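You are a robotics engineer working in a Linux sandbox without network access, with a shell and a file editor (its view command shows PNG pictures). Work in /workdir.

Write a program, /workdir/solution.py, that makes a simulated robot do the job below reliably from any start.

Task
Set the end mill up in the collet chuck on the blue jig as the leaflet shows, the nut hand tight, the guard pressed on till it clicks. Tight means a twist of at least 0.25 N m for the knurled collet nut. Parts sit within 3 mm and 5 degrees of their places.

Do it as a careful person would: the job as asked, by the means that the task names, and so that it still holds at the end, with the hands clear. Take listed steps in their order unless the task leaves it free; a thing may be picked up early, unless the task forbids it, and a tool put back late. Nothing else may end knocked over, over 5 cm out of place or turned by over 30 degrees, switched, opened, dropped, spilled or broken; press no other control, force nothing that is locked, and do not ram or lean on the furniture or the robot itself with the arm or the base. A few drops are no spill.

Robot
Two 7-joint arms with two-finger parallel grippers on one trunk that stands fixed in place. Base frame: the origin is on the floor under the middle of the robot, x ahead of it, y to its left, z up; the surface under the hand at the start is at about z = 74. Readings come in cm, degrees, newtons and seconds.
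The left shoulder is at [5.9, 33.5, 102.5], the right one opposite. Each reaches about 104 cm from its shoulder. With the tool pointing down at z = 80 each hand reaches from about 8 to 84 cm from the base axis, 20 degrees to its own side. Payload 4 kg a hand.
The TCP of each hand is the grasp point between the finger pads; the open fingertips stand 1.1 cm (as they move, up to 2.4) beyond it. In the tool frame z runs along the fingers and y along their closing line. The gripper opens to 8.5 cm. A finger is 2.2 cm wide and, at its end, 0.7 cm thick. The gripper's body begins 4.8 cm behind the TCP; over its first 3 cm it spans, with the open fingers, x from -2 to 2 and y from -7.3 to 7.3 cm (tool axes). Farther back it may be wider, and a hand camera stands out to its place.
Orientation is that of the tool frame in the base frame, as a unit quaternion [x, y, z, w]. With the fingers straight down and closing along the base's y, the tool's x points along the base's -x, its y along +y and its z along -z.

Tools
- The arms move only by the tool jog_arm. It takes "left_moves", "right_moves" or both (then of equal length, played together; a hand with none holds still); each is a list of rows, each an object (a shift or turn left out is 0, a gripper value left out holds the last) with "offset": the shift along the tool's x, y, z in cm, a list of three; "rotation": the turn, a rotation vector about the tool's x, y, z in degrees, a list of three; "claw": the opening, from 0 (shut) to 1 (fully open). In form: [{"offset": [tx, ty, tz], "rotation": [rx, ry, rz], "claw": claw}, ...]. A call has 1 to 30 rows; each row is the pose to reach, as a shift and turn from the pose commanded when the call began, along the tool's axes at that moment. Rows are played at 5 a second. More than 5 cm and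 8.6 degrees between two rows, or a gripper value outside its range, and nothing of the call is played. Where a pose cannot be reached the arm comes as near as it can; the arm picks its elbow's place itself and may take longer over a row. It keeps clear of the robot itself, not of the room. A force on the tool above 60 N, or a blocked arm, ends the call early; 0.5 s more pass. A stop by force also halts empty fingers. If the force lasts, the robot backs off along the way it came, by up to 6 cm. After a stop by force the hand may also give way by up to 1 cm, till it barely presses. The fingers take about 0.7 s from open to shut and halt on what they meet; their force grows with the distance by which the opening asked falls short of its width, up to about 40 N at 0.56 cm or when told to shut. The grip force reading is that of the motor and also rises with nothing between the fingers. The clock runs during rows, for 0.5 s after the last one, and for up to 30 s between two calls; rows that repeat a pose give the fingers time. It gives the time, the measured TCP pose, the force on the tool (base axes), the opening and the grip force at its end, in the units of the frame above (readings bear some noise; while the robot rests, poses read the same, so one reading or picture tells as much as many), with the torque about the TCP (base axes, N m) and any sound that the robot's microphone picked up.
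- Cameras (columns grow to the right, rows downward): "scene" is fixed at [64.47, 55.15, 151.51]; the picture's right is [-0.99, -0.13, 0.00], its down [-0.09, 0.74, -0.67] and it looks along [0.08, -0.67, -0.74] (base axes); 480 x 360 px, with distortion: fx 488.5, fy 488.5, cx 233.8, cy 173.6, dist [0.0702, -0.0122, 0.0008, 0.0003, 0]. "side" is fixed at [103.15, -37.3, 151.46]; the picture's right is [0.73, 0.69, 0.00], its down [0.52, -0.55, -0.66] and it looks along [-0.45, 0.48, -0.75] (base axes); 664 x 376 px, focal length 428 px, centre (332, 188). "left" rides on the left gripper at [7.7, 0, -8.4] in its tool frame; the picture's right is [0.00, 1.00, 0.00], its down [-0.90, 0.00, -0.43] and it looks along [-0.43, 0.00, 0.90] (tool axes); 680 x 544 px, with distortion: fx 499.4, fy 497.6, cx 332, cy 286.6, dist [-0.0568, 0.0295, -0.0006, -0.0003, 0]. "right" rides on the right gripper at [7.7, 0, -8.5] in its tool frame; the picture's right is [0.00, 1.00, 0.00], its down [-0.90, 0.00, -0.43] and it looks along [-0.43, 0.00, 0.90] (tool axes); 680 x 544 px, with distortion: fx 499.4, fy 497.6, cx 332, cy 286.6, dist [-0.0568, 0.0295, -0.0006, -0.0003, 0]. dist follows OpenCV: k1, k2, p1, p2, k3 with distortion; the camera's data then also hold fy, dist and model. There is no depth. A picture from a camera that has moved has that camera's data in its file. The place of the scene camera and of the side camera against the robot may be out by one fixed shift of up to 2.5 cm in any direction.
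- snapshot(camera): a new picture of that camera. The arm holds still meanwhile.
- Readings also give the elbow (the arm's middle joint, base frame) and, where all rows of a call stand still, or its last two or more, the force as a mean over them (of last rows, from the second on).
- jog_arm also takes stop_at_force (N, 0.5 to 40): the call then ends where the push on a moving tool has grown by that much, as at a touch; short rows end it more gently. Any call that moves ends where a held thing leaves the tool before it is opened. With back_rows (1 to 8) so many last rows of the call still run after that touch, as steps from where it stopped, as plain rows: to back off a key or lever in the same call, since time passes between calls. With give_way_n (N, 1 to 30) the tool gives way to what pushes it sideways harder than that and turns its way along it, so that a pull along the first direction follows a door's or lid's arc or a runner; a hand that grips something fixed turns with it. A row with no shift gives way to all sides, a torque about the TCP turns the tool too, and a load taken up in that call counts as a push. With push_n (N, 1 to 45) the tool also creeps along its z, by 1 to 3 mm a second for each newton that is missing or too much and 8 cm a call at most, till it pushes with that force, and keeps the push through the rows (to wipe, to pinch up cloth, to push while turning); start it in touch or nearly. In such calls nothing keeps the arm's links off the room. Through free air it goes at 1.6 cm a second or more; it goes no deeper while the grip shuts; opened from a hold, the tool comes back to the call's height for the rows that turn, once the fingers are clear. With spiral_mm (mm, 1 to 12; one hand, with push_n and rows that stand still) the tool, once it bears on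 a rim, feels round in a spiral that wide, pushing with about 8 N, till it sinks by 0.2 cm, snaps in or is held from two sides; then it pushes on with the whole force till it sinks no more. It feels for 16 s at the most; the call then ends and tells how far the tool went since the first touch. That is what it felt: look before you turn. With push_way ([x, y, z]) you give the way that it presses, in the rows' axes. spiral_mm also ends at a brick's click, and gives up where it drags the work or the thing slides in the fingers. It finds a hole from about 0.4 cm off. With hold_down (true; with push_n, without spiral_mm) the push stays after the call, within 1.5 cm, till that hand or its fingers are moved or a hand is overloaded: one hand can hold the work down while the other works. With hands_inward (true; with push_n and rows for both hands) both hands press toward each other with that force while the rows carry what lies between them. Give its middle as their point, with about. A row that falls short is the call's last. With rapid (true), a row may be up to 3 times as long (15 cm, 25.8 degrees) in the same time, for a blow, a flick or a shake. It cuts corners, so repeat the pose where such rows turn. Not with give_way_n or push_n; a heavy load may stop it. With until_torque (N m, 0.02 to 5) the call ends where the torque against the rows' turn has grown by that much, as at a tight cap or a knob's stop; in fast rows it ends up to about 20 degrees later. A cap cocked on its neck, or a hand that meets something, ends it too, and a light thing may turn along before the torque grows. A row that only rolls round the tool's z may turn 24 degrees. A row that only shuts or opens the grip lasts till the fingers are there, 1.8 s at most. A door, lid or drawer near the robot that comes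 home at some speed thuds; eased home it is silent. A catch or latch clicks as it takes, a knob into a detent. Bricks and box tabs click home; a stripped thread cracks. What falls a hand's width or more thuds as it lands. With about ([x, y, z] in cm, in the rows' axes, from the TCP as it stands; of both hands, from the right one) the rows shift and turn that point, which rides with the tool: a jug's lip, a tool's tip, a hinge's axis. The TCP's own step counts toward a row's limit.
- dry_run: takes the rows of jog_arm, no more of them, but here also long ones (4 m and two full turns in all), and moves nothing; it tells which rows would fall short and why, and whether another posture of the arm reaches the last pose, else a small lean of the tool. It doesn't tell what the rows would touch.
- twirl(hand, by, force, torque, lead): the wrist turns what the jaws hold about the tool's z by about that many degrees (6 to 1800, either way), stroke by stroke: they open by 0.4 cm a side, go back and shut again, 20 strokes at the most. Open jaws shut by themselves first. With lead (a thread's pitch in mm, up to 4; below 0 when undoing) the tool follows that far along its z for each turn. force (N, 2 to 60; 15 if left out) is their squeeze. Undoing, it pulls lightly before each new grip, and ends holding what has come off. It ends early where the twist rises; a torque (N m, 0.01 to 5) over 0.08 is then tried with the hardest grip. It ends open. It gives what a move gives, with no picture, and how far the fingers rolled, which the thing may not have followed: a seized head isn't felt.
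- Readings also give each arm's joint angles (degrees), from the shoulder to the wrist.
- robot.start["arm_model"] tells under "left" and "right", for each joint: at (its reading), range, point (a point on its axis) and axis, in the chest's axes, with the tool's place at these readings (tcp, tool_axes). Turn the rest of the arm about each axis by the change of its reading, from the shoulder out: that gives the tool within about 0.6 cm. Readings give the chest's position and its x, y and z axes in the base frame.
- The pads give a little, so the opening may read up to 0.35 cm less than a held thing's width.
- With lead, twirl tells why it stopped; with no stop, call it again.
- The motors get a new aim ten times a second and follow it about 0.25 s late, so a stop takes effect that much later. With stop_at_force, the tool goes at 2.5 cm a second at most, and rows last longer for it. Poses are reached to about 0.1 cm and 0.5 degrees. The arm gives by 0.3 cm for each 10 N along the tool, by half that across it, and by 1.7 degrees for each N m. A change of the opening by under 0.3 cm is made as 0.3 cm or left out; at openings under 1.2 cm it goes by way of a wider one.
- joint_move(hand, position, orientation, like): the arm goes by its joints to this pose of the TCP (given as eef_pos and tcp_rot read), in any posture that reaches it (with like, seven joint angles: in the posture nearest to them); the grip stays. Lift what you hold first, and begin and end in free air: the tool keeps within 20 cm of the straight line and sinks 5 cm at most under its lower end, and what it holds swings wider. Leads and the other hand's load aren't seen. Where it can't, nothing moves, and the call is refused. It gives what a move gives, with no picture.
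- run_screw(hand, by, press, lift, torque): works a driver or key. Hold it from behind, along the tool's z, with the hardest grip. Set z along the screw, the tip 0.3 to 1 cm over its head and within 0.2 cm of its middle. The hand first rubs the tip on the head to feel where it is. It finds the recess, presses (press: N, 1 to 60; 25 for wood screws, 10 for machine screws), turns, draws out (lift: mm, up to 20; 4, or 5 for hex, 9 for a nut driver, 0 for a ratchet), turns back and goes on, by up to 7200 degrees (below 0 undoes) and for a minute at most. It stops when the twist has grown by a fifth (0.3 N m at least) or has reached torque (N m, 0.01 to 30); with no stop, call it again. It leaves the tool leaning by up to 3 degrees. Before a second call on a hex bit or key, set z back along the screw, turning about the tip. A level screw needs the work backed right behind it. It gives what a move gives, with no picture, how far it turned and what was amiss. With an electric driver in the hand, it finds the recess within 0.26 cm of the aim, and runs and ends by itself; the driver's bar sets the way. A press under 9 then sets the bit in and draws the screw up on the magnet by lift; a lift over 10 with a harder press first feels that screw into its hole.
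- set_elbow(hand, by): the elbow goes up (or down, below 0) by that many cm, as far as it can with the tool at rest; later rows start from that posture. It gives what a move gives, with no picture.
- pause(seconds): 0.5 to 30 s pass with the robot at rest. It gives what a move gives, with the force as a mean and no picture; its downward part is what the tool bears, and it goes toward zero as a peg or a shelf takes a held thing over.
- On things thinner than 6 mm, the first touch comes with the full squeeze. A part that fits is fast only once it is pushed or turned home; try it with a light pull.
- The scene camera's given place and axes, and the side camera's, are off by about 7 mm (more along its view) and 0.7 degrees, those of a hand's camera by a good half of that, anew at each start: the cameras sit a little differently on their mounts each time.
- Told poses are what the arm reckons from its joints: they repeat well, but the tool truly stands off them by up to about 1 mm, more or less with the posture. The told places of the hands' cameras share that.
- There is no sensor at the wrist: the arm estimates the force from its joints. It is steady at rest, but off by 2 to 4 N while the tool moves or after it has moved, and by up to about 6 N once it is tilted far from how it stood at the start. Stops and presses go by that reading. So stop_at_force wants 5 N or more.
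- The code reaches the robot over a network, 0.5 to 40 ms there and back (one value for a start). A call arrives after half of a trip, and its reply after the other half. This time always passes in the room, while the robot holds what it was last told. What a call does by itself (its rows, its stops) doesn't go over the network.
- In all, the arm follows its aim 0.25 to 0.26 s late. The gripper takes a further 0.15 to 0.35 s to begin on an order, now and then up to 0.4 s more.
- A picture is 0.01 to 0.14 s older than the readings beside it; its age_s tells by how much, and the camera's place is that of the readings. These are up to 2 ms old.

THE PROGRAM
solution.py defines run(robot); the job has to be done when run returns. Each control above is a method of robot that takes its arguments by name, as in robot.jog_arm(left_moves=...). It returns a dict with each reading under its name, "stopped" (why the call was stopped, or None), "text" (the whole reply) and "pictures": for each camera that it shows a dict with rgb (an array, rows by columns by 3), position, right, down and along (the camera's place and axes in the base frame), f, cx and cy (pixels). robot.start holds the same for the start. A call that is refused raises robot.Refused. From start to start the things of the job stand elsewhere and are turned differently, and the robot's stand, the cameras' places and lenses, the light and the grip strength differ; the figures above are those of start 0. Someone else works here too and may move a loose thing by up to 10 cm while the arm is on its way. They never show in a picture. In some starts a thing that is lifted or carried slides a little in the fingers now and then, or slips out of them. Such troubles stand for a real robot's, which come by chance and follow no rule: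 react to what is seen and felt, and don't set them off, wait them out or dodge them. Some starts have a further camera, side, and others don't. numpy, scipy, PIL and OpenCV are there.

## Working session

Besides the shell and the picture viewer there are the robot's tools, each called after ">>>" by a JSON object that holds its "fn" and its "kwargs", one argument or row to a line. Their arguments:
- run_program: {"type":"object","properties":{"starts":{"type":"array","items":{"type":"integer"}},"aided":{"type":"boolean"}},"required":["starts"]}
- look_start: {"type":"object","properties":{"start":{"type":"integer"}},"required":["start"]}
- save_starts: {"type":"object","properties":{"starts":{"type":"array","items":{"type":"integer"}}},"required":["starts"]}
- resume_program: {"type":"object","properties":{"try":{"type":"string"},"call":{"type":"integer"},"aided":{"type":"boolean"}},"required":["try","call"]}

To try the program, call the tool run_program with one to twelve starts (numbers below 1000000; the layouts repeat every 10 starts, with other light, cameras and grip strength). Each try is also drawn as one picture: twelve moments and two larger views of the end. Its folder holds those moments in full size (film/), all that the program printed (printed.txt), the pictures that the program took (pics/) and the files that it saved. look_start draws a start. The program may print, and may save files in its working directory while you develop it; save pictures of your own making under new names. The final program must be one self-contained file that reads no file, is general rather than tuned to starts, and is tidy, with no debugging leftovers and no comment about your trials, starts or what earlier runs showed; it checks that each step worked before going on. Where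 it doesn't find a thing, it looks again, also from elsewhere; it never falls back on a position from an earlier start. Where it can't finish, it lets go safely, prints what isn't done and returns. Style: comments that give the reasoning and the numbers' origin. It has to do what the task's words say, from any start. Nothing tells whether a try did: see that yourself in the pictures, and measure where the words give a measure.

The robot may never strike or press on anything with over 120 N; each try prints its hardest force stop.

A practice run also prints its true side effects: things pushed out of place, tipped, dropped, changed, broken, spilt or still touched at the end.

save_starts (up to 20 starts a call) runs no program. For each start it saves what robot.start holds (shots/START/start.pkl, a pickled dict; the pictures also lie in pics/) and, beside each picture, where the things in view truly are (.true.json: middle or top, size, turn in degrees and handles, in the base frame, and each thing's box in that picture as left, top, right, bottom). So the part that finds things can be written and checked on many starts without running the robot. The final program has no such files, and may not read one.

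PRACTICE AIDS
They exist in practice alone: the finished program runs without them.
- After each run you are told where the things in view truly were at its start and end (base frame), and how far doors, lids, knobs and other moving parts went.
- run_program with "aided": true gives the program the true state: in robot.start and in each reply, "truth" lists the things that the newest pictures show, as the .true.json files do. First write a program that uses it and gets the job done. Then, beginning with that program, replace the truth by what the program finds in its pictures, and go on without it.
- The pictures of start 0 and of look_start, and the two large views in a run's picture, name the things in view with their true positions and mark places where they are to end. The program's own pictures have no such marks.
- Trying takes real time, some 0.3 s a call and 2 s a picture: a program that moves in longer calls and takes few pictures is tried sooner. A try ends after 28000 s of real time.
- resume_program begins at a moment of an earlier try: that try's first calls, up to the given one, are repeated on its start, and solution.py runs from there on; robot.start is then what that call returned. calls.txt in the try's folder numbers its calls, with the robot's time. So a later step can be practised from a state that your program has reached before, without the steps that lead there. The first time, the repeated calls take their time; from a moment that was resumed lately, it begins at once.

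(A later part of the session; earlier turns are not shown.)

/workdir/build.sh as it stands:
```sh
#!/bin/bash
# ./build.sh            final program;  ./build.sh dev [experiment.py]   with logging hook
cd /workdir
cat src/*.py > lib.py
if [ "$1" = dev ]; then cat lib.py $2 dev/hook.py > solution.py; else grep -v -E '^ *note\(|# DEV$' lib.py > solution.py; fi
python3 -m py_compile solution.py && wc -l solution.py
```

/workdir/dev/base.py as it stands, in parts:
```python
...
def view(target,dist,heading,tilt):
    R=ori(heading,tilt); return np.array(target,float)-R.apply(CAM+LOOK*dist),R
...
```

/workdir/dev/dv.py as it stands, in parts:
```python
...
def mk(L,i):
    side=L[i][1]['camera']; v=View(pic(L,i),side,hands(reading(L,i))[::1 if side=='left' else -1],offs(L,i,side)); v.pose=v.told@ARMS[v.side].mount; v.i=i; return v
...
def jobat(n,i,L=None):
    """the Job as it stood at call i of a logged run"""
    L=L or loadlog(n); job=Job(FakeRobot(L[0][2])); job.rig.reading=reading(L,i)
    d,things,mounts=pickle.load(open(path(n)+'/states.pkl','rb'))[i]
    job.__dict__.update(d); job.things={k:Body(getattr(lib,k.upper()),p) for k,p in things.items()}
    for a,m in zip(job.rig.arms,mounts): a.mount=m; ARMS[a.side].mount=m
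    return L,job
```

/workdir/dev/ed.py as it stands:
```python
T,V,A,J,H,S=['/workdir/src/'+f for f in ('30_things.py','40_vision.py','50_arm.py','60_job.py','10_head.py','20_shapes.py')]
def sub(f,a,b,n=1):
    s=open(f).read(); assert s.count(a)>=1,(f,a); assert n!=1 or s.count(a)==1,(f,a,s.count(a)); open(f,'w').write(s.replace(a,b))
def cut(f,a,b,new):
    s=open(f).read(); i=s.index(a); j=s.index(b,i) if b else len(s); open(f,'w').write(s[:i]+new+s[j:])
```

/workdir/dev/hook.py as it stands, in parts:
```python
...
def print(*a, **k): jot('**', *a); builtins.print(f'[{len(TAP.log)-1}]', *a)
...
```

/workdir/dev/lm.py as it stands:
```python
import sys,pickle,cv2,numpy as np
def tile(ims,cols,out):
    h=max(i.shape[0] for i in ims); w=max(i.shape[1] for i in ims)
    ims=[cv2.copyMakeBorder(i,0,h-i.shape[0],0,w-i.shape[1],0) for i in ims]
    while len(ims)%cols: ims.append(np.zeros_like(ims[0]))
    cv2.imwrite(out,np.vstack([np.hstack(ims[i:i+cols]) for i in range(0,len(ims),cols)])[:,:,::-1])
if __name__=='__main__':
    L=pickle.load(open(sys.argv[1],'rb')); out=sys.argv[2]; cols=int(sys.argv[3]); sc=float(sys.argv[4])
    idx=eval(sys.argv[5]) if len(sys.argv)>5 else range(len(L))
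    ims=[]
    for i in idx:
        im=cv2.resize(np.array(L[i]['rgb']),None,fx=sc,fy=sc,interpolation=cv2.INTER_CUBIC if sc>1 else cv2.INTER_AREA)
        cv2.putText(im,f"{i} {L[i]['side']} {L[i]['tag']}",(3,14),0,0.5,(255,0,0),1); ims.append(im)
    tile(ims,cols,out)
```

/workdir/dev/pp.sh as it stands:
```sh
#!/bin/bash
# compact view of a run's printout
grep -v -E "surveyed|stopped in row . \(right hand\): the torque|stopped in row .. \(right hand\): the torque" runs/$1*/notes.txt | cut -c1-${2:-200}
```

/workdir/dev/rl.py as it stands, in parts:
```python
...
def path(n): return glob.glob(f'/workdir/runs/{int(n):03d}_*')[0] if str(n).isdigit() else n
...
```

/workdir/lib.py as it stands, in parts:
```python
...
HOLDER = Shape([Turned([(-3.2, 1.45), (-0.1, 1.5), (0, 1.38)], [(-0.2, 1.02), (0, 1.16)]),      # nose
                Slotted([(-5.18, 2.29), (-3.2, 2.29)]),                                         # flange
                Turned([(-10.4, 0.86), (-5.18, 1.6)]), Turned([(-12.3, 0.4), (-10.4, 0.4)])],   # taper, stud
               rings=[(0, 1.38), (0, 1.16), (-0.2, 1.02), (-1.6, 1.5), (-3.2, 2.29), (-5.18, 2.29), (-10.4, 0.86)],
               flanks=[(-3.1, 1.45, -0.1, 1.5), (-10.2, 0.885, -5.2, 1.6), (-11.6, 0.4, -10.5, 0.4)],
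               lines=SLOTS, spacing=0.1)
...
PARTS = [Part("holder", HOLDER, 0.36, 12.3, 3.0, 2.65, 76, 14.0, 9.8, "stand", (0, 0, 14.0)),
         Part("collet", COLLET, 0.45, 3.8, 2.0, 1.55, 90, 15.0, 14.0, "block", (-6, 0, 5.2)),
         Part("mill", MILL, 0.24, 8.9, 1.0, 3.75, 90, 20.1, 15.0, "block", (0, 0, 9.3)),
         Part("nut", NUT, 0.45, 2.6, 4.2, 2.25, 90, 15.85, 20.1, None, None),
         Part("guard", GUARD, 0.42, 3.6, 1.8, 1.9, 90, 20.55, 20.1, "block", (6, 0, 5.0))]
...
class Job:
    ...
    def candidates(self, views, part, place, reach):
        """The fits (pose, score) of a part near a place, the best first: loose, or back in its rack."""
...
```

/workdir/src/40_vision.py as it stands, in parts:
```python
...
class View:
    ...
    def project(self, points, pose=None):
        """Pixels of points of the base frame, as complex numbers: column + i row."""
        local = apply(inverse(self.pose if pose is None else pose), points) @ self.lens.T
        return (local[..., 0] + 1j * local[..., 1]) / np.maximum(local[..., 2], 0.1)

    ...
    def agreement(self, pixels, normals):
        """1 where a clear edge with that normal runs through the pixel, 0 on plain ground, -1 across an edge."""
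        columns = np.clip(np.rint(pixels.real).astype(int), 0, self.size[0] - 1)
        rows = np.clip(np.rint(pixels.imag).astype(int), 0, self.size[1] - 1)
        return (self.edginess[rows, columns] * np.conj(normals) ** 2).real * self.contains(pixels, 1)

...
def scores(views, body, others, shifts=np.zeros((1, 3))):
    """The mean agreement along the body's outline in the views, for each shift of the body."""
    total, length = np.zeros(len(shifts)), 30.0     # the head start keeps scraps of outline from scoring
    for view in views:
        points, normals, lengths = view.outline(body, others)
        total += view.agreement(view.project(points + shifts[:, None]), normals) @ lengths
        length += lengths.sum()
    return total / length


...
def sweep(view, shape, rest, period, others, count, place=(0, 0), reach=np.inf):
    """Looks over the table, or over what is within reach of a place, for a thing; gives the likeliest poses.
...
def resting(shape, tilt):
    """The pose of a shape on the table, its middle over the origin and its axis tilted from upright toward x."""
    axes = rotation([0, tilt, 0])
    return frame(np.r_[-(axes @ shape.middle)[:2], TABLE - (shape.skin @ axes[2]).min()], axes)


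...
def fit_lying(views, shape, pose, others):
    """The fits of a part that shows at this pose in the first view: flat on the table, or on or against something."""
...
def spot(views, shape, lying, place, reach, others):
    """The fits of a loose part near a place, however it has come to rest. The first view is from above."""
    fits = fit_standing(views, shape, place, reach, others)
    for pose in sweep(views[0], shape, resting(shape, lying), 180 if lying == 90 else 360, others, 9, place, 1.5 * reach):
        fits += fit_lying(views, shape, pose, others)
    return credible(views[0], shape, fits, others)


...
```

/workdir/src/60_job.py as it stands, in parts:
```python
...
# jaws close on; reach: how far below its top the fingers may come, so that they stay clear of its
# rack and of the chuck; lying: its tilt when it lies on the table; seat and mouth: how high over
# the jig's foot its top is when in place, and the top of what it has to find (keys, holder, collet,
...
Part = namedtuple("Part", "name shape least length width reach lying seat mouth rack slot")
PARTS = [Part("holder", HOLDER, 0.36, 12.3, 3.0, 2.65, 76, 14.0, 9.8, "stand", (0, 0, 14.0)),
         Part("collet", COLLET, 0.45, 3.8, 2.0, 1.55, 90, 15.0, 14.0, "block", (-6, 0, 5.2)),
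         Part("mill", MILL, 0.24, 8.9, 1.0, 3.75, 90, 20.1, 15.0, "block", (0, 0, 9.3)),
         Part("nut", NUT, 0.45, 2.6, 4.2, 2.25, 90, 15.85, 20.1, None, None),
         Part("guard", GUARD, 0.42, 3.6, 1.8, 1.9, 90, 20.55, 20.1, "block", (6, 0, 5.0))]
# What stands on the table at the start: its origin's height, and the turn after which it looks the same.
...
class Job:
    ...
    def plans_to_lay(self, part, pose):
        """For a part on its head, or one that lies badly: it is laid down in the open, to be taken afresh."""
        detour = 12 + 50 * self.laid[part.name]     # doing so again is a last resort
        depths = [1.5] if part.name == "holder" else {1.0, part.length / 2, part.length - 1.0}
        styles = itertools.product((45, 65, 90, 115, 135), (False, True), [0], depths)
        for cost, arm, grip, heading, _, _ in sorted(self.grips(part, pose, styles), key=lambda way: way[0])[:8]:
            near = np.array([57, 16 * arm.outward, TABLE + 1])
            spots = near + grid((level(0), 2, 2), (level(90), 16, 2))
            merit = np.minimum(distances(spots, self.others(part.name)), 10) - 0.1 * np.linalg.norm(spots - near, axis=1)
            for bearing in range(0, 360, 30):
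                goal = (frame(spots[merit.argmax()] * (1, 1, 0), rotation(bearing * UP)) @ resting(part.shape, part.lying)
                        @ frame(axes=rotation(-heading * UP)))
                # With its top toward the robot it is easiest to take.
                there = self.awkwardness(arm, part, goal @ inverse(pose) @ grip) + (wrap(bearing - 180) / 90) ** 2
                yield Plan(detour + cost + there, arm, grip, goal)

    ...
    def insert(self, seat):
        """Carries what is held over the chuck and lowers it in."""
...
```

```bash
cd /workdir; for s in 81 83 80; do echo == $s; dev/pp.sh 045_start$s 200 | sed -n 9,32p; done
```

```text
== 81
   >> 50 ['heard: thud']
[51 124s] holder DROPPED 12.84 0.50   T [67.5, 11.0, 76.3] -65.0 90 [73.7, 78.8]
[51 124s] holder slipped @[ 72.75  14.02 100.85] yaw -49.9 axis [ 0.28 -0.32 -0.91]   T [67.5, 11.0, 76.3] -65.0 90 [73.7, 78.8]
[51 124s] 
** To put the holder in place: the holder slipped out of the fingers.
[57 197s] holder candidate 0.23 [67.48 11.01 75.99] [-0.88 -0.4   0.24]   T [67.5, 11.0, 76.3] -65.0 90 [73.7, 78.8]
[57 197s] holder candidate 0.13 [65.23 16.52 76.03] [ 0.42 -0.87  0.24]   T [67.5, 11.0, 76.3] -65.0 90 [73.7, 78.8]
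[57 197s] holder candidate 0.13 [72.37 26.53 82.78] [-0.16  0.44  0.88]   T [67.5, 11.0, 76.3] -65.0 90 [73.7, 78.8]
[63 268s] holder candidate 0.25 [67.29 11.31 75.85] [-0.89 -0.39  0.24]   T [67.5, 11.0, 76.3] -65.0 90 [73.7, 78.8]
[63 268s] holder candidate 0.11 [72.68 26.75 83.01] [-0.12  0.43  0.89]   T [67.5, 11.0, 76.3] -65.0 90 [73.7, 78.8]
[63 268s] holder candidate 0.08 [64.11  8.37 80.19] [ 0. -0. -1.]   T [67.5, 11.0, 76.3] -65.0 90 [73.7, 78.8]
[73 319s] holder candidate 0.14 [67.49 10.97 76.03] [-0.89 -0.38  0.24]   T [67.5, 11.0, 76.3] -65.0 90 [73.7, 78.8]
[73 319s] holder candidate 0.09 [68.78 10.04 80.25] [ 0. -0.  1.]   T [67.5, 11.0, 76.3] -65.0 90 [73.7, 78.8]
[78 370s] holder candidate 0.22 [90.72 -4.19 75.98] [0.97 0.04 0.24]   T [67.5, 11.0, 76.3] -65.0 90 [73.7, 78.8]
[78 370s] holder candidate 0.16 [92.83  5.98 75.97] [-0.94 -0.24  0.24]   T [67.5, 11.0, 76.3] -65.0 90 [73.7, 78.8]
[78 370s] holder candidate 0.14 [67.37 10.76 76.01] [-0.87 -0.42  0.24]   T [67.5, 11.0, 76.3] -65.0 90 [73.7, 78.8]
[84 440s] holder candidate 0.24 [73.02 25.22 82.57] [0.14 0.18 0.97]   T [67.5, 11.0, 76.3] -65.0 90 [73.7, 78.8]
[84 440s] holder candidate 0.18 [89.2  35.04 80.15] [ 0. -0. -1.]   T [67.5, 11.0, 76.3] -65.0 90 [73.7, 78.8]
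[84 440s] holder candidate 0.14 [93.87 31.42 75.99] [-0.22 -0.94  0.24]   T [67.5, 11.0, 76.3] -65.0 90 [73.7, 78.8]
[90 512s] holder candidate 0.18 [93.68 27.12 80.2 ] [-0.  0.  1.]   T [67.5, 11.0, 76.3] -65.0 90 [73.7, 78.8]
[90 512s] holder candidate 0.18 [89.11 28.13 80.13] [-0. -0. -1.]   T [67.5, 11.0, 76.3] -65.0 90 [73.7, 78.8]
[90 512s] holder candidate 0.14 [73.08 27.27 82.26] [-0.12  0.41  0.9 ]   T [67.5, 11.0, 76.3] -65.0 90 [73.7, 78.8]
[97 557s] holder candidate 0.22 [66.99 10.77 75.93] [-0.88 -0.4   0.24]   T [67.5, 11.0, 76.3] -65.0 90 [73.7, 78.8]
[97 557s] holder candidate 0.19 [ 65.64 -12.    80.15] [-0.  0.  1.]   T [67.5, 11.0, 76.3] -65.0 90 [73.7, 78.8]
== 83
   >> 49 ['heard: thud']
[50 143s] holder DROPPED 17.12 0.38   T [69.3, 13.3, 76.3] 115.0 90 [73.2, 79.4]
[50 143s] holder slipped @[ 64.11   6.63 105.04] yaw -35.2 axis [ 0.35 -0.25 -0.9 ]   T [69.3, 13.3, 76.3] 115.0 90 [73.2, 79.4]
[50 143s] 
** To put the holder in place: the holder slipped out of the fingers.
[56 237s] holder candidate 0.22 [58.74  8.78 81.96] [ 0.03 -0.02  1.  ]   T [69.3, 13.3, 76.3] 115.0 90 [73.2, 79.4]
[56 237s] holder candidate 0.16 [67.74 13.03 75.95] [0.91 0.34 0.24]   T [69.3, 13.3, 76.3] 115.0 90 [73.2, 79.4]
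[56 237s] holder candidate 0.15 [68.77 10.08 80.15] [-0.  0. -1.]   T [69.3, 13.3, 76.3] 115.0 90 [73.2, 79.4]
[62 345s] holder candidate 0.23 [58.54  8.96 82.39] [0.21 0.15 0.97]   T [69.3, 13.3, 76.3] 115.0 90 [73.2, 79.4]
[62 345s] holder candidate 0.18 [50.47 10.46 76.01] [ 0.17 -0.96  0.24]   T [69.3, 13.3, 76.3] 115.0 90 [73.2, 79.4]
[62 345s] holder candidate 0.18 [69.46 13.72 76.  ] [0.89 0.38 0.24]   T [69.3, 13.3, 76.3] 115.0 90 [73.2, 79.4]
[68 418s] holder candidate 0.31 [58.67  8.86 82.27] [-0.13 -0.24  0.96]   T [69.3, 13.3, 76.3] 115.0 90 [73.2, 79.4]
[68 418s] holder candidate 0.11 [48.08 -1.81 80.15] [-0. -0. -1.]   T [69.3, 13.3, 76.3] 115.0 90 [73.2, 79.4]
[75 508s] holder candidate 0.20 [58.43  9.02 82.48] [-0.   -0.03  1.  ]   T [69.3, 13.3, 76.3] 115.0 90 [73.2, 79.4]
[81 578s] holder candidate 0.24 [91.06 -4.75 75.89] [0.12 0.96 0.24]   T [69.3, 13.3, 76.3] 115.0 90 [73.2, 79.4]
[81 578s] holder candidate 0.21 [69.78 13.02 75.94] [0.91 0.34 0.24]   T [69.3, 13.3, 76.3] 115.0 90 [73.2, 79.4]
[81 578s] holder candidate 0.10 [72.   -1.45 81.25] [-0.  0. -1.]   T [69.3, 13.3, 76.3] 115.0 90 [73.2, 79.4]
[87 617s] holder candidate 0.20 [ 50.36 -10.11  75.99] [0.17 0.96 0.24]   T [69.3, 13.3, 76.3] 115.0 90 [73.2, 79.4]
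[87 617s] holder candidate 0.12 [73.84 -5.23 80.18] [-0. -0. -1.]   T [69.3, 13.3, 76.3] 115.0 90 [73.2, 79.4]
[87 617s] holder candidate 0.10 [ 68.86 -12.22  80.16] [-0.  0.  1.]   T [69.3, 13.3, 76.3] 115.0 90 [73.2, 79.4]
[92 675s] holder candidate 0.44 [58.63  9.15 81.75] [-0.01  0.01  1.  ]   T [69.3, 13.3, 76.3] 115.0 90 [73.2, 79.4]
[92 675s] holder candidate 0.10 [51.3  40.22 80.14] [-0.  0. -1.]   T [69.3, 13.3, 76.3] 115.0 90 [73.2, 79.4]
[92 675s] holder candidate 0.07 [49.46 27.62 80.17] [0. 0. 1.]   T [69.3, 13.3, 76.3] 115.0 90 [73.2, 79.4]
[98 728s] holder candidate 0.19 [69.55 14.37 75.98] [0.91 0.33 0.24]   T [69.3, 13.3, 76.3] 115.0 90 [73.2, 79.4]
== 80
   >> 49 ['heard: thud']
[50 131s] holder DROPPED 17.78 0.46   T [91.2, 12.1, 76.0] -29.0 76 [72.0, 80.0]
[50 131s] holder slipped @[ 73.63  12.54 105.63] yaw -25.2 axis [ 0.38 -0.18 -0.91]   T [91.2, 12.1, 76.0] -29.0 76 [72.0, 80.0]
[50 131s] 
** To put the holder in place: the holder slipped out of the fingers.
[56 194s] holder candidate 0.27 [62.33  1.47 80.16] [ 0. -0. -1.]   T [91.2, 12.1, 76.0] -29.0 76 [72.0, 80.0]
[56 194s] holder candidate 0.14 [73.61 25.41 82.93] [-0.13  0.43  0.89]   T [91.2, 12.1, 76.0] -29.0 76 [72.0, 80.0]
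[56 194s] holder candidate 0.12 [70.42 20.55 80.26] [ 0. -0.  1.]   T [91.2, 12.1, 76.0] -29.0 76 [72.0, 80.0]
[64 224s] holder candidate 0.04 [61.58  0.39 80.16] [-0.  0.  1.]   T [91.2, 12.1, 76.0] -29.0 76 [72.0, 80.0]
[69 298s] holder candidate 0.21 [50.46  9.87 75.98] [ 0.17 -0.96  0.24]   T [91.2, 12.1, 76.0] -29.0 76 [72.0, 80.0]
[69 298s] holder candidate 0.16 [73.45 22.95 82.38] [-0.17 -0.15  0.97]   T [91.2, 12.1, 76.0] -29.0 76 [72.0, 80.0]
[69 298s] holder candidate 0.06 [72.25  8.36 80.18] [ 0.  0. -1.]   T [91.2, 12.1, 76.0] -29.0 76 [72.0, 80.0]
[74 334s] holder candidate 0.16 [ 88.55 -11.17  80.13] [ 0. -0.  1.]   T [91.2, 12.1, 76.0] -29.0 76 [72.0, 80.0]
[74 334s] holder candidate 0.11 [94.84 -4.87 75.99] [0.11 0.96 0.24]   T [91.2, 12.1, 76.0] -29.0 76 [72.0, 80.0]
[74 334s] holder candidate 0.08 [89.76 -6.41 80.18] [ 0. -0. -1.]   T [91.2, 12.1, 76.0] -29.0 76 [72.0, 80.0]
[80 400s] holder candidate 0.59 [91.25 12.09 75.89] [0.5  0.83 0.24]   T [91.2, 12.1, 76.0] -29.0 76 [72.0, 80.0]
[80 400s] holder candidate 0.22 [74.89 24.03 83.2 ] [0.32 0.   0.95]   T [91.2, 12.1, 76.0] -29.0 76 [72.0, 80.0]
[80 400s] holder candidate 0.16 [94.89 16.44 76.04] [0.17 0.95 0.24]   T [91.2, 12.1, 76.0] -29.0 76 [72.0, 80.0]
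[88 495s] holder candidate 0.25 [74.42 23.98 82.09] [0.05 0.19 0.98]   T [91.2, 12.1, 76.0] -29.0 76 [72.0, 80.0]
[88 495s] holder candidate 0.13 [89.08 18.75 80.16] [-0.  0.  1.]   T [91.2, 12.1, 76.0] -29.0 76 [72.0, 80.0]
[94 536s] holder candidate 0.20 [65.52 -8.36 80.13] [-0.  0.  1.]   T [91.2, 12.1, 76.0] -29.0 76 [72.0, 80.0]
[94 536s] holder candidate 0.09 [45.15  6.86 80.15] [-0.  0. -1.]   T [91.2, 12.1, 76.0] -29.0 76 [72.0, 80.0]
[101 591s] holder candidate 0.62 [73.39 24.59 83.5 ] [-0.09 -0.02  1.  ]   T [91.2, 12.1, 76.0] -29.0 76 [72.0, 80.0]
[101 591s] holder candidate 0.08 [51.21 39.84 80.16] [-0. -0. -1.]   T [91.2, 12.1, 76.0] -29.0 76 [72.0, 80.0]
```

```bash
cd /workdir; dmesg 2>/dev/null | tail -5; cat /sys/fs/cgroup/memory.events 2>/dev/null; cat > /tmp/m1.py <<'E'
from dv import *
import resource
L,job=jobat('runs/045_start81',57); part=PARTS[0]
idx=[i for i in range(51,58) if L[i][0]=='snapshot']; V=[mk(L,i) for i in idx]; print(idx,resource.getrusage(0).ru_maxrss/1e3)
t=time.time(); f=job.candidates(V,part,np.array([72.75,14.]),12); print(time.time()-t,resource.getrusage(0).ru_maxrss/1e3)
E
./py /tmp/m1.py; cat src/20_shapes.py; ./py dev/rl.py runs/045_start81 3 0.7 "range(51,74)"
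```

```text
[54, 57] 225.924
27.109501123428345 1325.408

# --------------------------------------------------------------------------- shapes

class Box:
    def __init__(self, low, high):
        low, high = np.minimum(low, high), np.maximum(low, high)
        self.middle, self.half = (low + high) / 2, (high - low) / 2
        self.radius = np.linalg.norm(self.half)

    def distance(self, points):
        """Signed distance from the surface, negative inside."""
        beyond = np.abs(points - self.middle) - self.half
        return np.linalg.norm(np.maximum(beyond, 0), axis=-1) + np.minimum(beyond.max(-1), 0)

    def skin(self, spacing):
        """Points all over the surface."""
        lines = [np.linspace(-h, h, int(np.ceil(2 * h / spacing)) + 1) for h in self.half]
        points = np.stack(np.meshgrid(*lines), -1).reshape(-1, 3) + self.middle
        return points[self.distance(points) > -1e-6]


class Turned:
    """A body of revolution about z. The outside and the bore are lists of (z, radius), z rising."""

    def __init__(self, outside, bore=((0, -9),)):
        self.outside, self.bore = np.array(outside, float).T, np.array(bore, float).T
        self.low, self.high = self.outside[0, [0, -1]]
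        self.middle = UP * (self.low + self.high) / 2
        self.radius = np.hypot((self.high - self.low) / 2, self.outside[1].max())

    def distance(self, points):
        r, z = np.hypot(points[..., 0], points[..., 1]), points[..., 2]
        across = np.maximum(r - np.interp(z, *self.outside), np.interp(z, *self.bore) - r)
        along = np.maximum(self.low - z, z - self.high)
        return np.hypot(np.maximum(across, 0), np.maximum(along, 0)) + np.minimum(np.maximum(across, along), 0)

    def skin(self, spacing):
        heights = np.linspace(self.low, self.high, int(np.ceil((self.high - self.low) / spacing)) + 1)
        return np.vstack([circle(z, np.interp(z, *self.outside), spacing)[0] for z in heights])


class Slotted(Turned):
    """The holder: its flange has a slot on either side along x, 1.61 wide and down to 1.63 from the axis."""

    def distance(self, points):
        in_slot = np.minimum(0.805 - abs(points[..., 1]), abs(points[..., 0]) - 1.63)
        return np.maximum(super().distance(points), in_slot)


def circle(z, radius, spacing, middle=(0, 0)):
    """Points on a level circle, and the step from each to the next."""
    count = max(12, int(2 * np.pi * radius / spacing))
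    around = np.exp(2j * np.pi * np.arange(count) / count)
    points, onward = complex(*middle) + radius * around, radius * around * 2j * np.pi / count
    return np.c_[points.real, points.imag, np.full(count, z)], np.c_[onward.real, onward.imag, np.zeros(count)]


def line(start, end, spacing):
    start, end = np.array(start, float), np.array(end, float)
    count = max(2, int(np.linalg.norm(end - start) / spacing))
    onward = np.tile((end - start) / count, (count, 1))
    return start + onward * (np.arange(count)[:, None] + 0.5), onward


def rectangle(x, y, z):
    """The four sides of a level rectangle with these half sizes."""
    corners = [(x, y, z), (-x, y, z), (-x, -y, z), (x, -y, z)]
    return list(zip(corners, corners[1:] + corners[:1]))


class Shape:
    """What a thing fills (solids) and the edges that a picture shows of it.

    rings are (z, radius) or (z, radius, x, y); flanks are (z0, r0, z1, r1), stretches of a round
    side whose outline depends on where it is seen from; lines are pairs of end points.
    """

    def __init__(self, solids, rings=(), flanks=(), lines=(), spacing=0.15):
        self.solids, self.flanks, self.spacing = solids, flanks, spacing
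        self.edges = [circle(ring[0], ring[1], spacing, ring[2:] or (0, 0)) for ring in rings]
        self.edges += [line(*ends, spacing) for ends in lines]

    def middle(self):
        return (self.skin.min(0) + self.skin.max(0)) / 2

    def radius(self):
        return np.linalg.norm(self.skin - self.middle, axis=1).max()

    def skin(self):
        """Points all over the surface, closer together on the smaller solids."""
        return np.vstack([solid.skin(min(0.3 + solid.radius / 10, 1.5)) for solid in self.solids])

    def outline(self, eye):
        """Points on the edges as seen from eye (in the shape's frame), and the step along each."""
        edges, away = list(self.edges), np.hypot(eye[0], eye[1])
        for z0, r0, z1, r1 in self.flanks:
            # The line of sight grazes the cone where the cone's radius, carried on to the eye's
            # height, is the eye's distance from the axis times the cosine of the angle round it.
            cosine = (r0 + (r1 - r0) * (eye[2] - z0) / (z1 - z0)) / max(away, 1e-6)
            for side in (-1, 1) if abs(cosine) < 1 else ():
                outward = level(heading_of(eye) + side * np.degrees(np.arccos(cosine)))
                edges.append(line(r0 * outward + z0 * UP, r1 * outward + z1 * UP, self.spacing))
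        points, onward = (np.vstack(column) for column in zip(*edges))
        on_body = np.min([solid.distance(points) for solid in self.solids], 0) < 0.1     # slots cut rings short
        return points[on_body], onward[on_body]


Body = namedtuple("Body", "shape pose")


def hidden(points, eye, bodies):
    """Which of the points the bodies hide from eye."""
    ways = unit(eye - points)
    lengths = np.linalg.norm(eye - points, axis=1) - 2      # a camera's own housing hides nothing
    covered = np.zeros(len(points), bool)
    for shape, pose in bodies:
        starts, local_ways = apply(inverse(pose), points), ways @ pose[:3, :3]
        for solid in shape.solids:
            # Only the stretch of each ray within the solid's bounding ball is sampled.
            nearest = ((solid.middle - starts) * local_ways).sum(1)
            chord = solid.radius ** 2 - ((solid.middle - starts) ** 2).sum(1) + nearest ** 2
            half = np.sqrt(np.maximum(chord, 0))
            first, last = np.maximum(nearest - half, 0.05), np.minimum(nearest + half, lengths)
            rays = np.flatnonzero((last > first) & ~covered)
            along = first[rays, None] + np.outer((last - first)[rays], np.linspace(0, 1, 28) ** 1.5)
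            samples = starts[rays, None] + along[..., None] * local_ways[rays, None]
            covered[rays] = solid.distance(samples).min(1, initial=1) < -0.03
    return covered


def distances(points, bodies):
    """How far each point is from the nearest of the bodies; negative inside one."""
    nearest = np.full(len(points), np.inf)
    for shape, pose in bodies:
        local = apply(inverse(pose), points)
        nearest = np.min([nearest, *(solid.distance(local) for solid in shape.solids)], 0)
    return nearest
```

View /tmp/a.png

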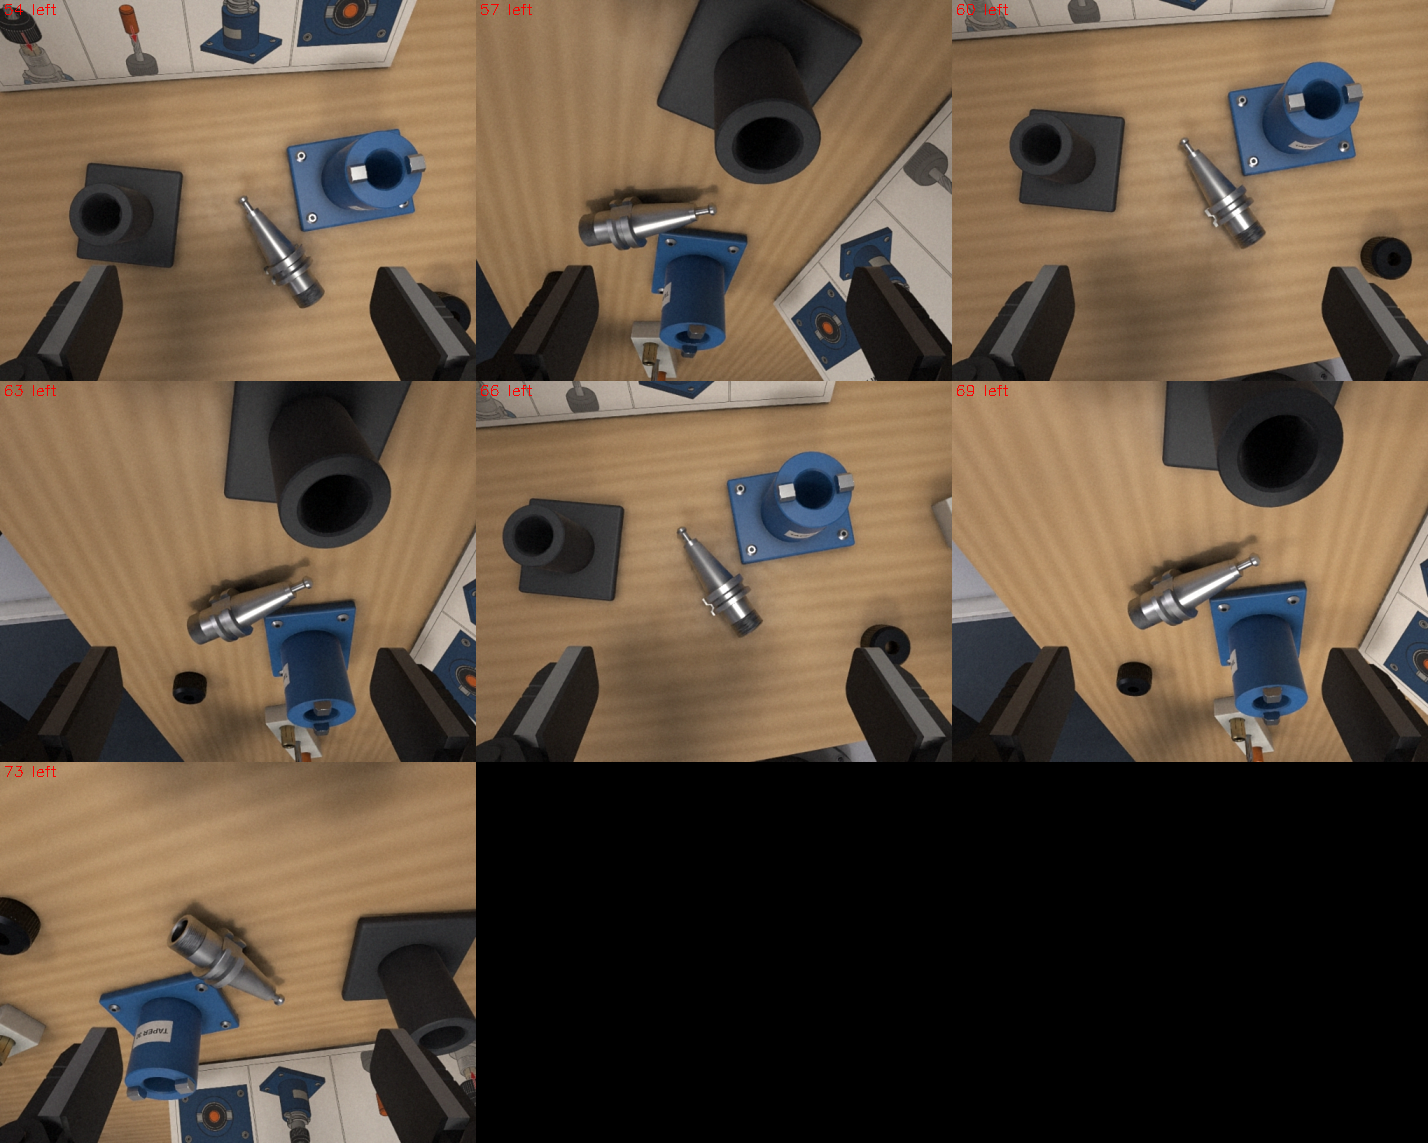

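```bash
cd /workdir; dev/pp.sh 045_start80 200 | sed -n 33,110p | awk '!/candidate 0\.[012]/'; echo; dev/pp.sh 045_start82 200 | awk '/mill DROPPED/{f=1} f' | awk '!/candidate 0\.0/' | head -50
```

```text
[131 833s] 
** To find the holder: the holder is not to be seen.
[154 1107s] holder candidate 0.60 [91.23 12.09 75.93] [0.5  0.83 0.24]   T [91.2, 12.1, 76.0] -29.0 76 [72.0, 80.0]
[175 1263s] holder candidate 0.61 [73.85 24.22 82.72] [-0.13  0.05  0.99]   T [91.2, 12.1, 76.0] -29.0 76 [72.0, 80.0]
[199 1421s] holder found 0.29 @[74.25 24.12 87.81] yaw 47.5 axis [0.7 1.2] [74.17 23.99 81.67] True   T [91.2, 12.1, 76.0] -29.0 76 [72.0, 80.0]
[199 1427s] plan 7.14 left -74.58 @[74.08 24.66 87.82] yaw -72.0 axis [ 0.12 -0.42 -0.9 ] then @[72.54  2.28 87.97] yaw -30.0 axis [ 0.37 -0.21 -0.91]
[204 1441s] stand measured 0.90 @[74.38 23.97 73.99] yaw 35.8 axis [-0. -0.]   T [74.4, 24.0, 78.4] -54.0 0 [74.0, 82.8]
[204 1442s] holder measured 0.61 @[74.48 23.9  88.02] yaw -41.0 axis [0.8 1. ]   T [91.2, 12.1, 76.0] -29.0 76 [72.0, 80.0]
[204 1453s] plan 4.12 left -13.58 @[73.91 24.01 88.04] yaw -10.4 axis [ 0.4  -0.1  -0.91] then @[72.75  2.49 87.97] yaw -60.0 axis [ 0.21 -0.37 -0.91]
[208 1459s] stand measured 0.87 @[74.39 24.   73.98] yaw 35.9 axis [-0. -0.]   T [74.4, 24.0, 78.4] -54.0 0 [74.0, 82.8]
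[208 1460s] holder measured 0.38 @[74.57 24.05 88.  ] yaw -6.7 axis [-0.1  1.2]   T [91.2, 12.1, 76.0] -29.0 76 [72.0, 80.0]
[211 1462s] holder gap 0.00   T [91.2, 12.1, 76.0] -29.0 76 [72.0, 80.0]
[212 1462s] 
** To put the holder in place: the jaws missed the holder.
[237 1659s] holder candidate 0.61 [91.23 12.11 75.91] [0.5  0.83 0.24]   T [91.2, 12.1, 76.0] -29.0 76 [72.0, 80.0]
[244 1716s] 
** To find the holder: time cap.
[244 1716s] 
** To find the holder: time cap.
[244 1716s] 
** To find the holder: time cap.
** Not done: find the holder, put the holder in place, put the collet in place, put the mill in place, put the nut in place, tighten the nut, put the guard in place, press the guard on.

[208 878s] mill DROPPED 16.09 0.28   T [81.9, -9.9, 74.5] 5.0 90 [73.8, 75.2]
[208 878s] mill slipped @[ 72.67 -12.27  98.33] yaw 49.3 axis [ 0.27  0.32 -0.91]   T [81.9, -9.9, 74.5] 5.0 90 [73.8, 75.2]
[208 878s] 
** To put the mill in place: the mill slipped out of the fingers.
[214 931s] mill candidate 0.43 [ 81.91 -10.    74.38] [-0.09  1.    0.  ]   T [81.9, -9.9, 74.5] 5.0 90 [73.8, 75.2]
[224 967s] mill candidate 0.45 [ 81.87 -10.04  74.38] [-0.09  1.   -0.  ]   T [81.9, -9.9, 74.5] 5.0 90 [73.8, 75.2]
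[224 967s] mill found 0.45 @[81.48 -5.6  74.38] yaw 2.1 axis [-0.09  1.   -0.  ] [ 81.87 -10.04  74.38] False   T [81.9, -9.9, 74.5] 5.0 90 [73.8, 75.2]
[224 982s] mill nudge @[ 83.   -16.35  76.63] yaw 60.0 axis [ 0.29  0.5  -0.82] @[ 81.8  -13.06  76.63] yaw 60.0 axis [ 0.29  0.5  -0.82]   T [81.9, -9.9, 74.5] 5.0 90 [73.8, 75.2]
[240 1046s] mill candidate 0.44 [80.93 -7.71 74.38] [-0.08  1.    0.  ]   T [80.9, -7.6, 74.5] 5.0 90 [73.8, 75.2]
[250 1091s] mill candidate 0.43 [80.85 -7.78 74.4 ] [-0.07  1.   -0.  ]   T [80.9, -7.6, 74.5] 5.0 90 [73.8, 75.2]
[250 1091s] mill candidate -0.00 [82.4  -9.31 78.45] [-0.  0.  1.]   T [80.9, -7.6, 74.5] 5.0 90 [73.8, 75.2]
[250 1091s] mill found 0.43 @[80.56 -3.34 74.4 ] yaw -47.2 axis [-0.07  1.   -0.  ] [80.85 -7.78 74.4 ] False   T [80.9, -7.6, 74.5] 5.0 90 [73.8, 75.2]
[250 1099s] mill nudge @[81.54 -3.02 76.65] yaw 60.0 axis [ 0.29  0.5  -0.82] @[81.54 -6.52 76.65] yaw 60.0 axis [ 0.29  0.5  -0.82]   T [80.9, -7.6, 74.5] 5.0 90 [73.8, 75.2]
[264 1154s] mill candidate 0.38 [80.85 -7.8  74.31] [-0.09  1.    0.  ]   T [80.8, -7.7, 74.5] 5.0 90 [73.8, 75.2]
[264 1154s] mill candidate 0.31 [80.94 10.78 74.48] [-0.36  0.93 -0.  ]   T [80.8, -7.7, 74.5] 5.0 90 [73.8, 75.2]
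[274 1185s] mill candidate 0.37 [80.8  -7.82 74.41] [-0.08  1.   -0.  ]   T [80.8, -7.7, 74.5] 5.0 90 [73.8, 75.2]
[274 1185s] mill candidate -0.00 [82.46 -9.27 78.46] [-0.  0.  1.]   T [80.8, -7.7, 74.5] 5.0 90 [73.8, 75.2]
[274 1185s] mill found 0.37 @[80.43 -3.38 74.41] yaw -75.4 axis [-0.08  1.   -0.  ] [80.8  -7.82 74.41] False   T [80.8, -7.7, 74.5] 5.0 90 [73.8, 75.2]
[274 1196s] mill nudge @[ 82.32 -10.85  76.66] yaw 30.0 axis [ 0.5   0.29 -0.82] @[79.64 -8.6  76.66] yaw 30.0 axis [ 0.5   0.29 -0.82]   T [80.8, -7.7, 74.5] 5.0 90 [73.8, 75.2]
[288 1257s] mill candidate 0.37 [78.28 -7.52 74.38] [0.04 1.   0.  ]   T [78.3, -7.4, 74.5] 178.0 90 [73.8, 75.2]
[288 1257s] mill candidate 0.12 [ 73.95 -16.11  79.89] [-0.05  0.23  0.97]   T [78.3, -7.4, 74.5] 178.0 90 [73.8, 75.2]
[298 1301s] mill candidate 0.42 [78.3  -7.5  74.37] [0.03 1.   0.  ]   T [78.3, -7.4, 74.5] 178.0 90 [73.8, 75.2]
[298 1301s] mill found 0.42 @[78.45 -3.05 74.37] yaw 86.3 axis [0.03 1.   0.  ] [78.3  -7.5  74.37] False   T [78.3, -7.4, 74.5] 178.0 90 [73.8, 75.2]
[298 1318s] mill nudge @[75.94 -6.93 76.62] yaw 75.0 axis [ 0.15  0.55 -0.82] @[78.97 -8.68 76.62] yaw 75.0 axis [ 0.15  0.55 -0.82]   T [78.3, -7.4, 74.5] 178.0 90 [73.8, 75.2]
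[313 1370s] mill candidate 0.31 [80.33 -8.3  74.37] [0.04 1.   0.  ]   T [80.3, -8.2, 74.5] -2.0 90 [74.0, 75.0]
[323 1401s] mill candidate 0.30 [80.3  -8.26 74.4 ] [ 0.05  1.   -0.  ]   T [80.3, -8.2, 74.5] -2.0 90 [74.0, 75.0]
[323 1401s] mill candidate -0.01 [82.33 -9.41 78.44] [-0.  0.  1.]   T [80.3, -8.2, 74.5] -2.0 90 [74.0, 75.0]
[323 1401s] mill found 0.30 @[80.51 -3.81 74.4 ] yaw -86.0 axis [ 0.05  1.   -0.  ] [80.3  -8.26 74.4 ] False   T [80.3, -8.2, 74.5] -2.0 90 [74.0, 75.0]
[323 1405s] mill nudge @[ 82.12 -12.55  76.65] yaw 60.0 axis [ 0.29  0.5  -0.82] @[ 79.44 -10.3   76.65] yaw 60.0 axis [ 0.29  0.5  -0.82]   T [80.3, -8.2, 74.5] -2.0 90 [74.0, 75.0]
[339 1455s] mill candidate 0.20 [79.   -7.44 74.48] [ 0.14  0.99 -0.  ]   T [79.0, -7.2, 74.5] -8.0 90 [73.8, 75.2]
[339 1455s] mill candidate 0.14 [ 75.62 -14.07  78.26] [0.27 0.83 0.48]   T [79.0, -7.2, 74.5] -8.0 90 [73.8, 75.2]
[339 1455s] mill candidate 0.11 [85.74 -1.81 74.43] [ 0.34 -0.94  0.  ]   T [79.0, -7.2, 74.5] -8.0 90 [73.8, 75.2]
[349 1482s] mill candidate 0.20 [78.96 -7.34 74.42] [ 0.15  0.99 -0.  ]   T [79.0, -7.2, 74.5] -8.0 90 [73.8, 75.2]
[349 1482s] mill candidate -0.02 [80.92 -7.57 78.45] [ 0. -0.  1.]   T [79.0, -7.2, 74.5] -8.0 90 [73.8, 75.2]
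[349 1482s] mill candidate -0.02 [77.14 -8.48 78.46] [-0.  0.  1.]   T [79.0, -7.2, 74.5] -8.0 90 [73.8, 75.2]
[355 1513s] mill candidate 0.25 [79.85 13.6  74.53] [-0.32  0.95 -0.  ]   T [79.0, -7.2, 74.5] -8.0 90 [73.8, 75.2]
[355 1513s] mill candidate 0.21 [78.99 -7.3  74.36] [0.14 0.99 0.  ]   T [79.0, -7.2, 74.5] -8.0 90 [73.8, 75.2]
[355 1513s] mill candidate 0.11 [82.43 11.79 78.47] [-0.  0.  1.]   T [79.0, -7.2, 74.5] -8.0 90 [73.8, 75.2]
[370 1574s] mill candidate 0.18 [79.07 -7.37 74.48] [0.13 0.99 0.  ]   T [79.0, -7.2, 74.5] -8.0 90 [73.8, 75.2]
[382 1658s] mill candidate 0.19 [ 91.69 -17.79  74.43] [ 0.35 -0.94 -0.  ]   T [79.0, -7.2, 74.5] -8.0 90 [73.8, 75.2]
[401 1738s] 
** To find the mill: time cap.
[401 1738s] 
** To find the mill: time cap.
[401 1738s] 
** To find the mill: time cap.
[401 1738s] 
** To find the mill: time cap.
** Not done: find the mill, put the mill in place, put the nut in place, tighten the nut, put the guard in place, press the guard on.
```

```bash
cd /workdir; ./py dev/rl.py runs/045_start82 3 0.7 "range(208,240)"
```

```text
(no output)
```

View /tmp/a.png

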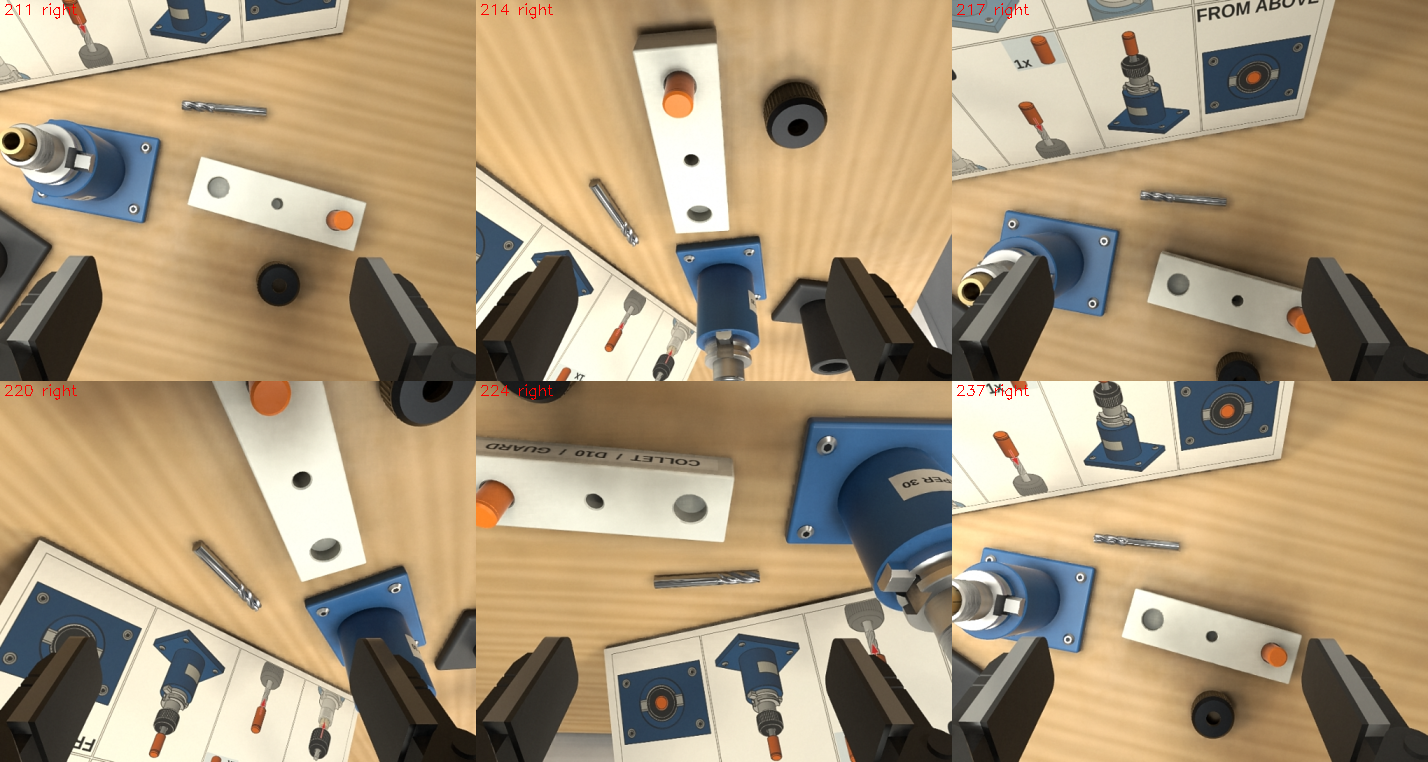

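```bash
cd /workdir; cp -r src /tmp/src_before_skew; grep -n "lying\|shut\|PLAY\|Plan(\|= plan$" src/60_job.py src/40_vision.py | cut -c1-170; python3 - <<'E'
import sys; sys.path.insert(0,'dev')
from ed import *
# memory
sub(V,'''        total += view.agreement(view.project(points + shifts[:, None]), normals) @ lengths
''','''        total += np.concatenate([view.agreement(view.project(points + batch[:, None]), normals) @ lengths
                                 for batch in np.array_split(shifts, len(shifts) // 100 + 1)])      # to spare memory
''')
# two rests of the holder
sub(V,'''    for pose in sweep(views[0], shape, resting(shape, lying), 180 if lying == 90 else 360, others, 9, place, 1.5 * reach):
        fits += fit_lying(views, shape, pose, others)
''','''    for tilt in lying:
        for pose in sweep(views[0], shape, resting(shape, tilt), 360 if shape is HOLDER else 180, others,
                          9 // len(lying), place, 1.5 * reach):
            fits += fit_lying(views, shape, pose, others)
''')
sub(J,"lying: its tilt when it lies on the table;","lying: the tilts at which it may lie on the table;")
sub(J,"2.65, 76, 14.0","2.65, [76, 90], 14.0")
for a in ("1.55, 90,","3.75, 90,","2.25, 90,","1.9, 90,"): sub(J,a,a.replace("90,","[90],"))
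sub(J,"resting(part.shape, part.lying)","resting(part.shape, part.lying[0])")
E
./build.sh; ./py /tmp/m1.py
```

```text
src/60_job.py:6:# rack and of the chuck; lying: its tilt when it lies on the table; seat and mouth: how high over
src/60_job.py:9:Part = namedtuple("Part", "name shape least length width reach lying seat mouth rack slot")
src/60_job.py:23:PLAY = 1.8                      # the jaws come down this much wider than the part
src/60_job.py:231:        fits = spot(views, part.shape, part.lying, place, reach, self.others())
src/60_job.py:302:    def awkwardness(self, arm, part, tool, watched=False, shut=False):
src/60_job.py:306:            carrying = max(10, TABLE + 20 + part.length * (not shut) - tool[2, 3])
src/60_job.py:309:            skin = hand_shape(0 if shut else part.width + PLAY).skin
src/60_job.py:319:        skin = np.vstack([hand_shape(part.width).skin, hand_shape(part.width + PLAY).skin])
src/60_job.py:351:                yield Plan(cost + extra + at_seat(arm, round(heading + spin) % 360, tilt, under), arm, grip, goal)
src/60_job.py:363:                goal = (frame(spots[merit.argmax()] * (1, 1, 0), rotation(bearing * UP)) @ resting(part.shape, part.lying)
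src/60_job.py:367:                yield Plan(detour + cost + there, arm, grip, goal)
src/60_job.py:390:        jaws = skin.mean(0) + (part.width + PLAY + 1.4) / 2 * np.array([lines, -lines])
src/60_job.py:403:        """The ways to push a part by a shift with the shut fingertips: their cost, the arm, its first and last pose."""
src/60_job.py:418:            costs = list(itertools.takewhile(np.isfinite, (self.awkwardness(arm, part, stop, shut=True) for stop in stops)))
src/60_job.py:444:        _, arm, grip, _ = plan
src/60_job.py:452:        _, arm, grip, goal = plan
src/60_job.py:457:        arm.open(part.width + PLAY)
src/60_job.py:472:            arm.open(part.width + PLAY)
src/60_job.py:492:        arm.open(part.width + PLAY)
src/60_job.py:685:        """Presses on the guard with the shut fingertips, harder each time, till it clicks."""
src/40_vision.py:289:def fit_lying(views, shape, pose, others):
src/40_vision.py:313:def spot(views, shape, lying, place, reach, others):
src/40_vision.py:316:    for pose in sweep(views[0], shape, resting(shape, lying), 180 if lying == 90 else 360, others, 9, place, 1.5 * reach):
src/40_vision.py:317:        fits += fit_lying(views, shape, pose, others)
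1671 solution.py
[54, 57] 227.108
29.106670141220093 230.328
```

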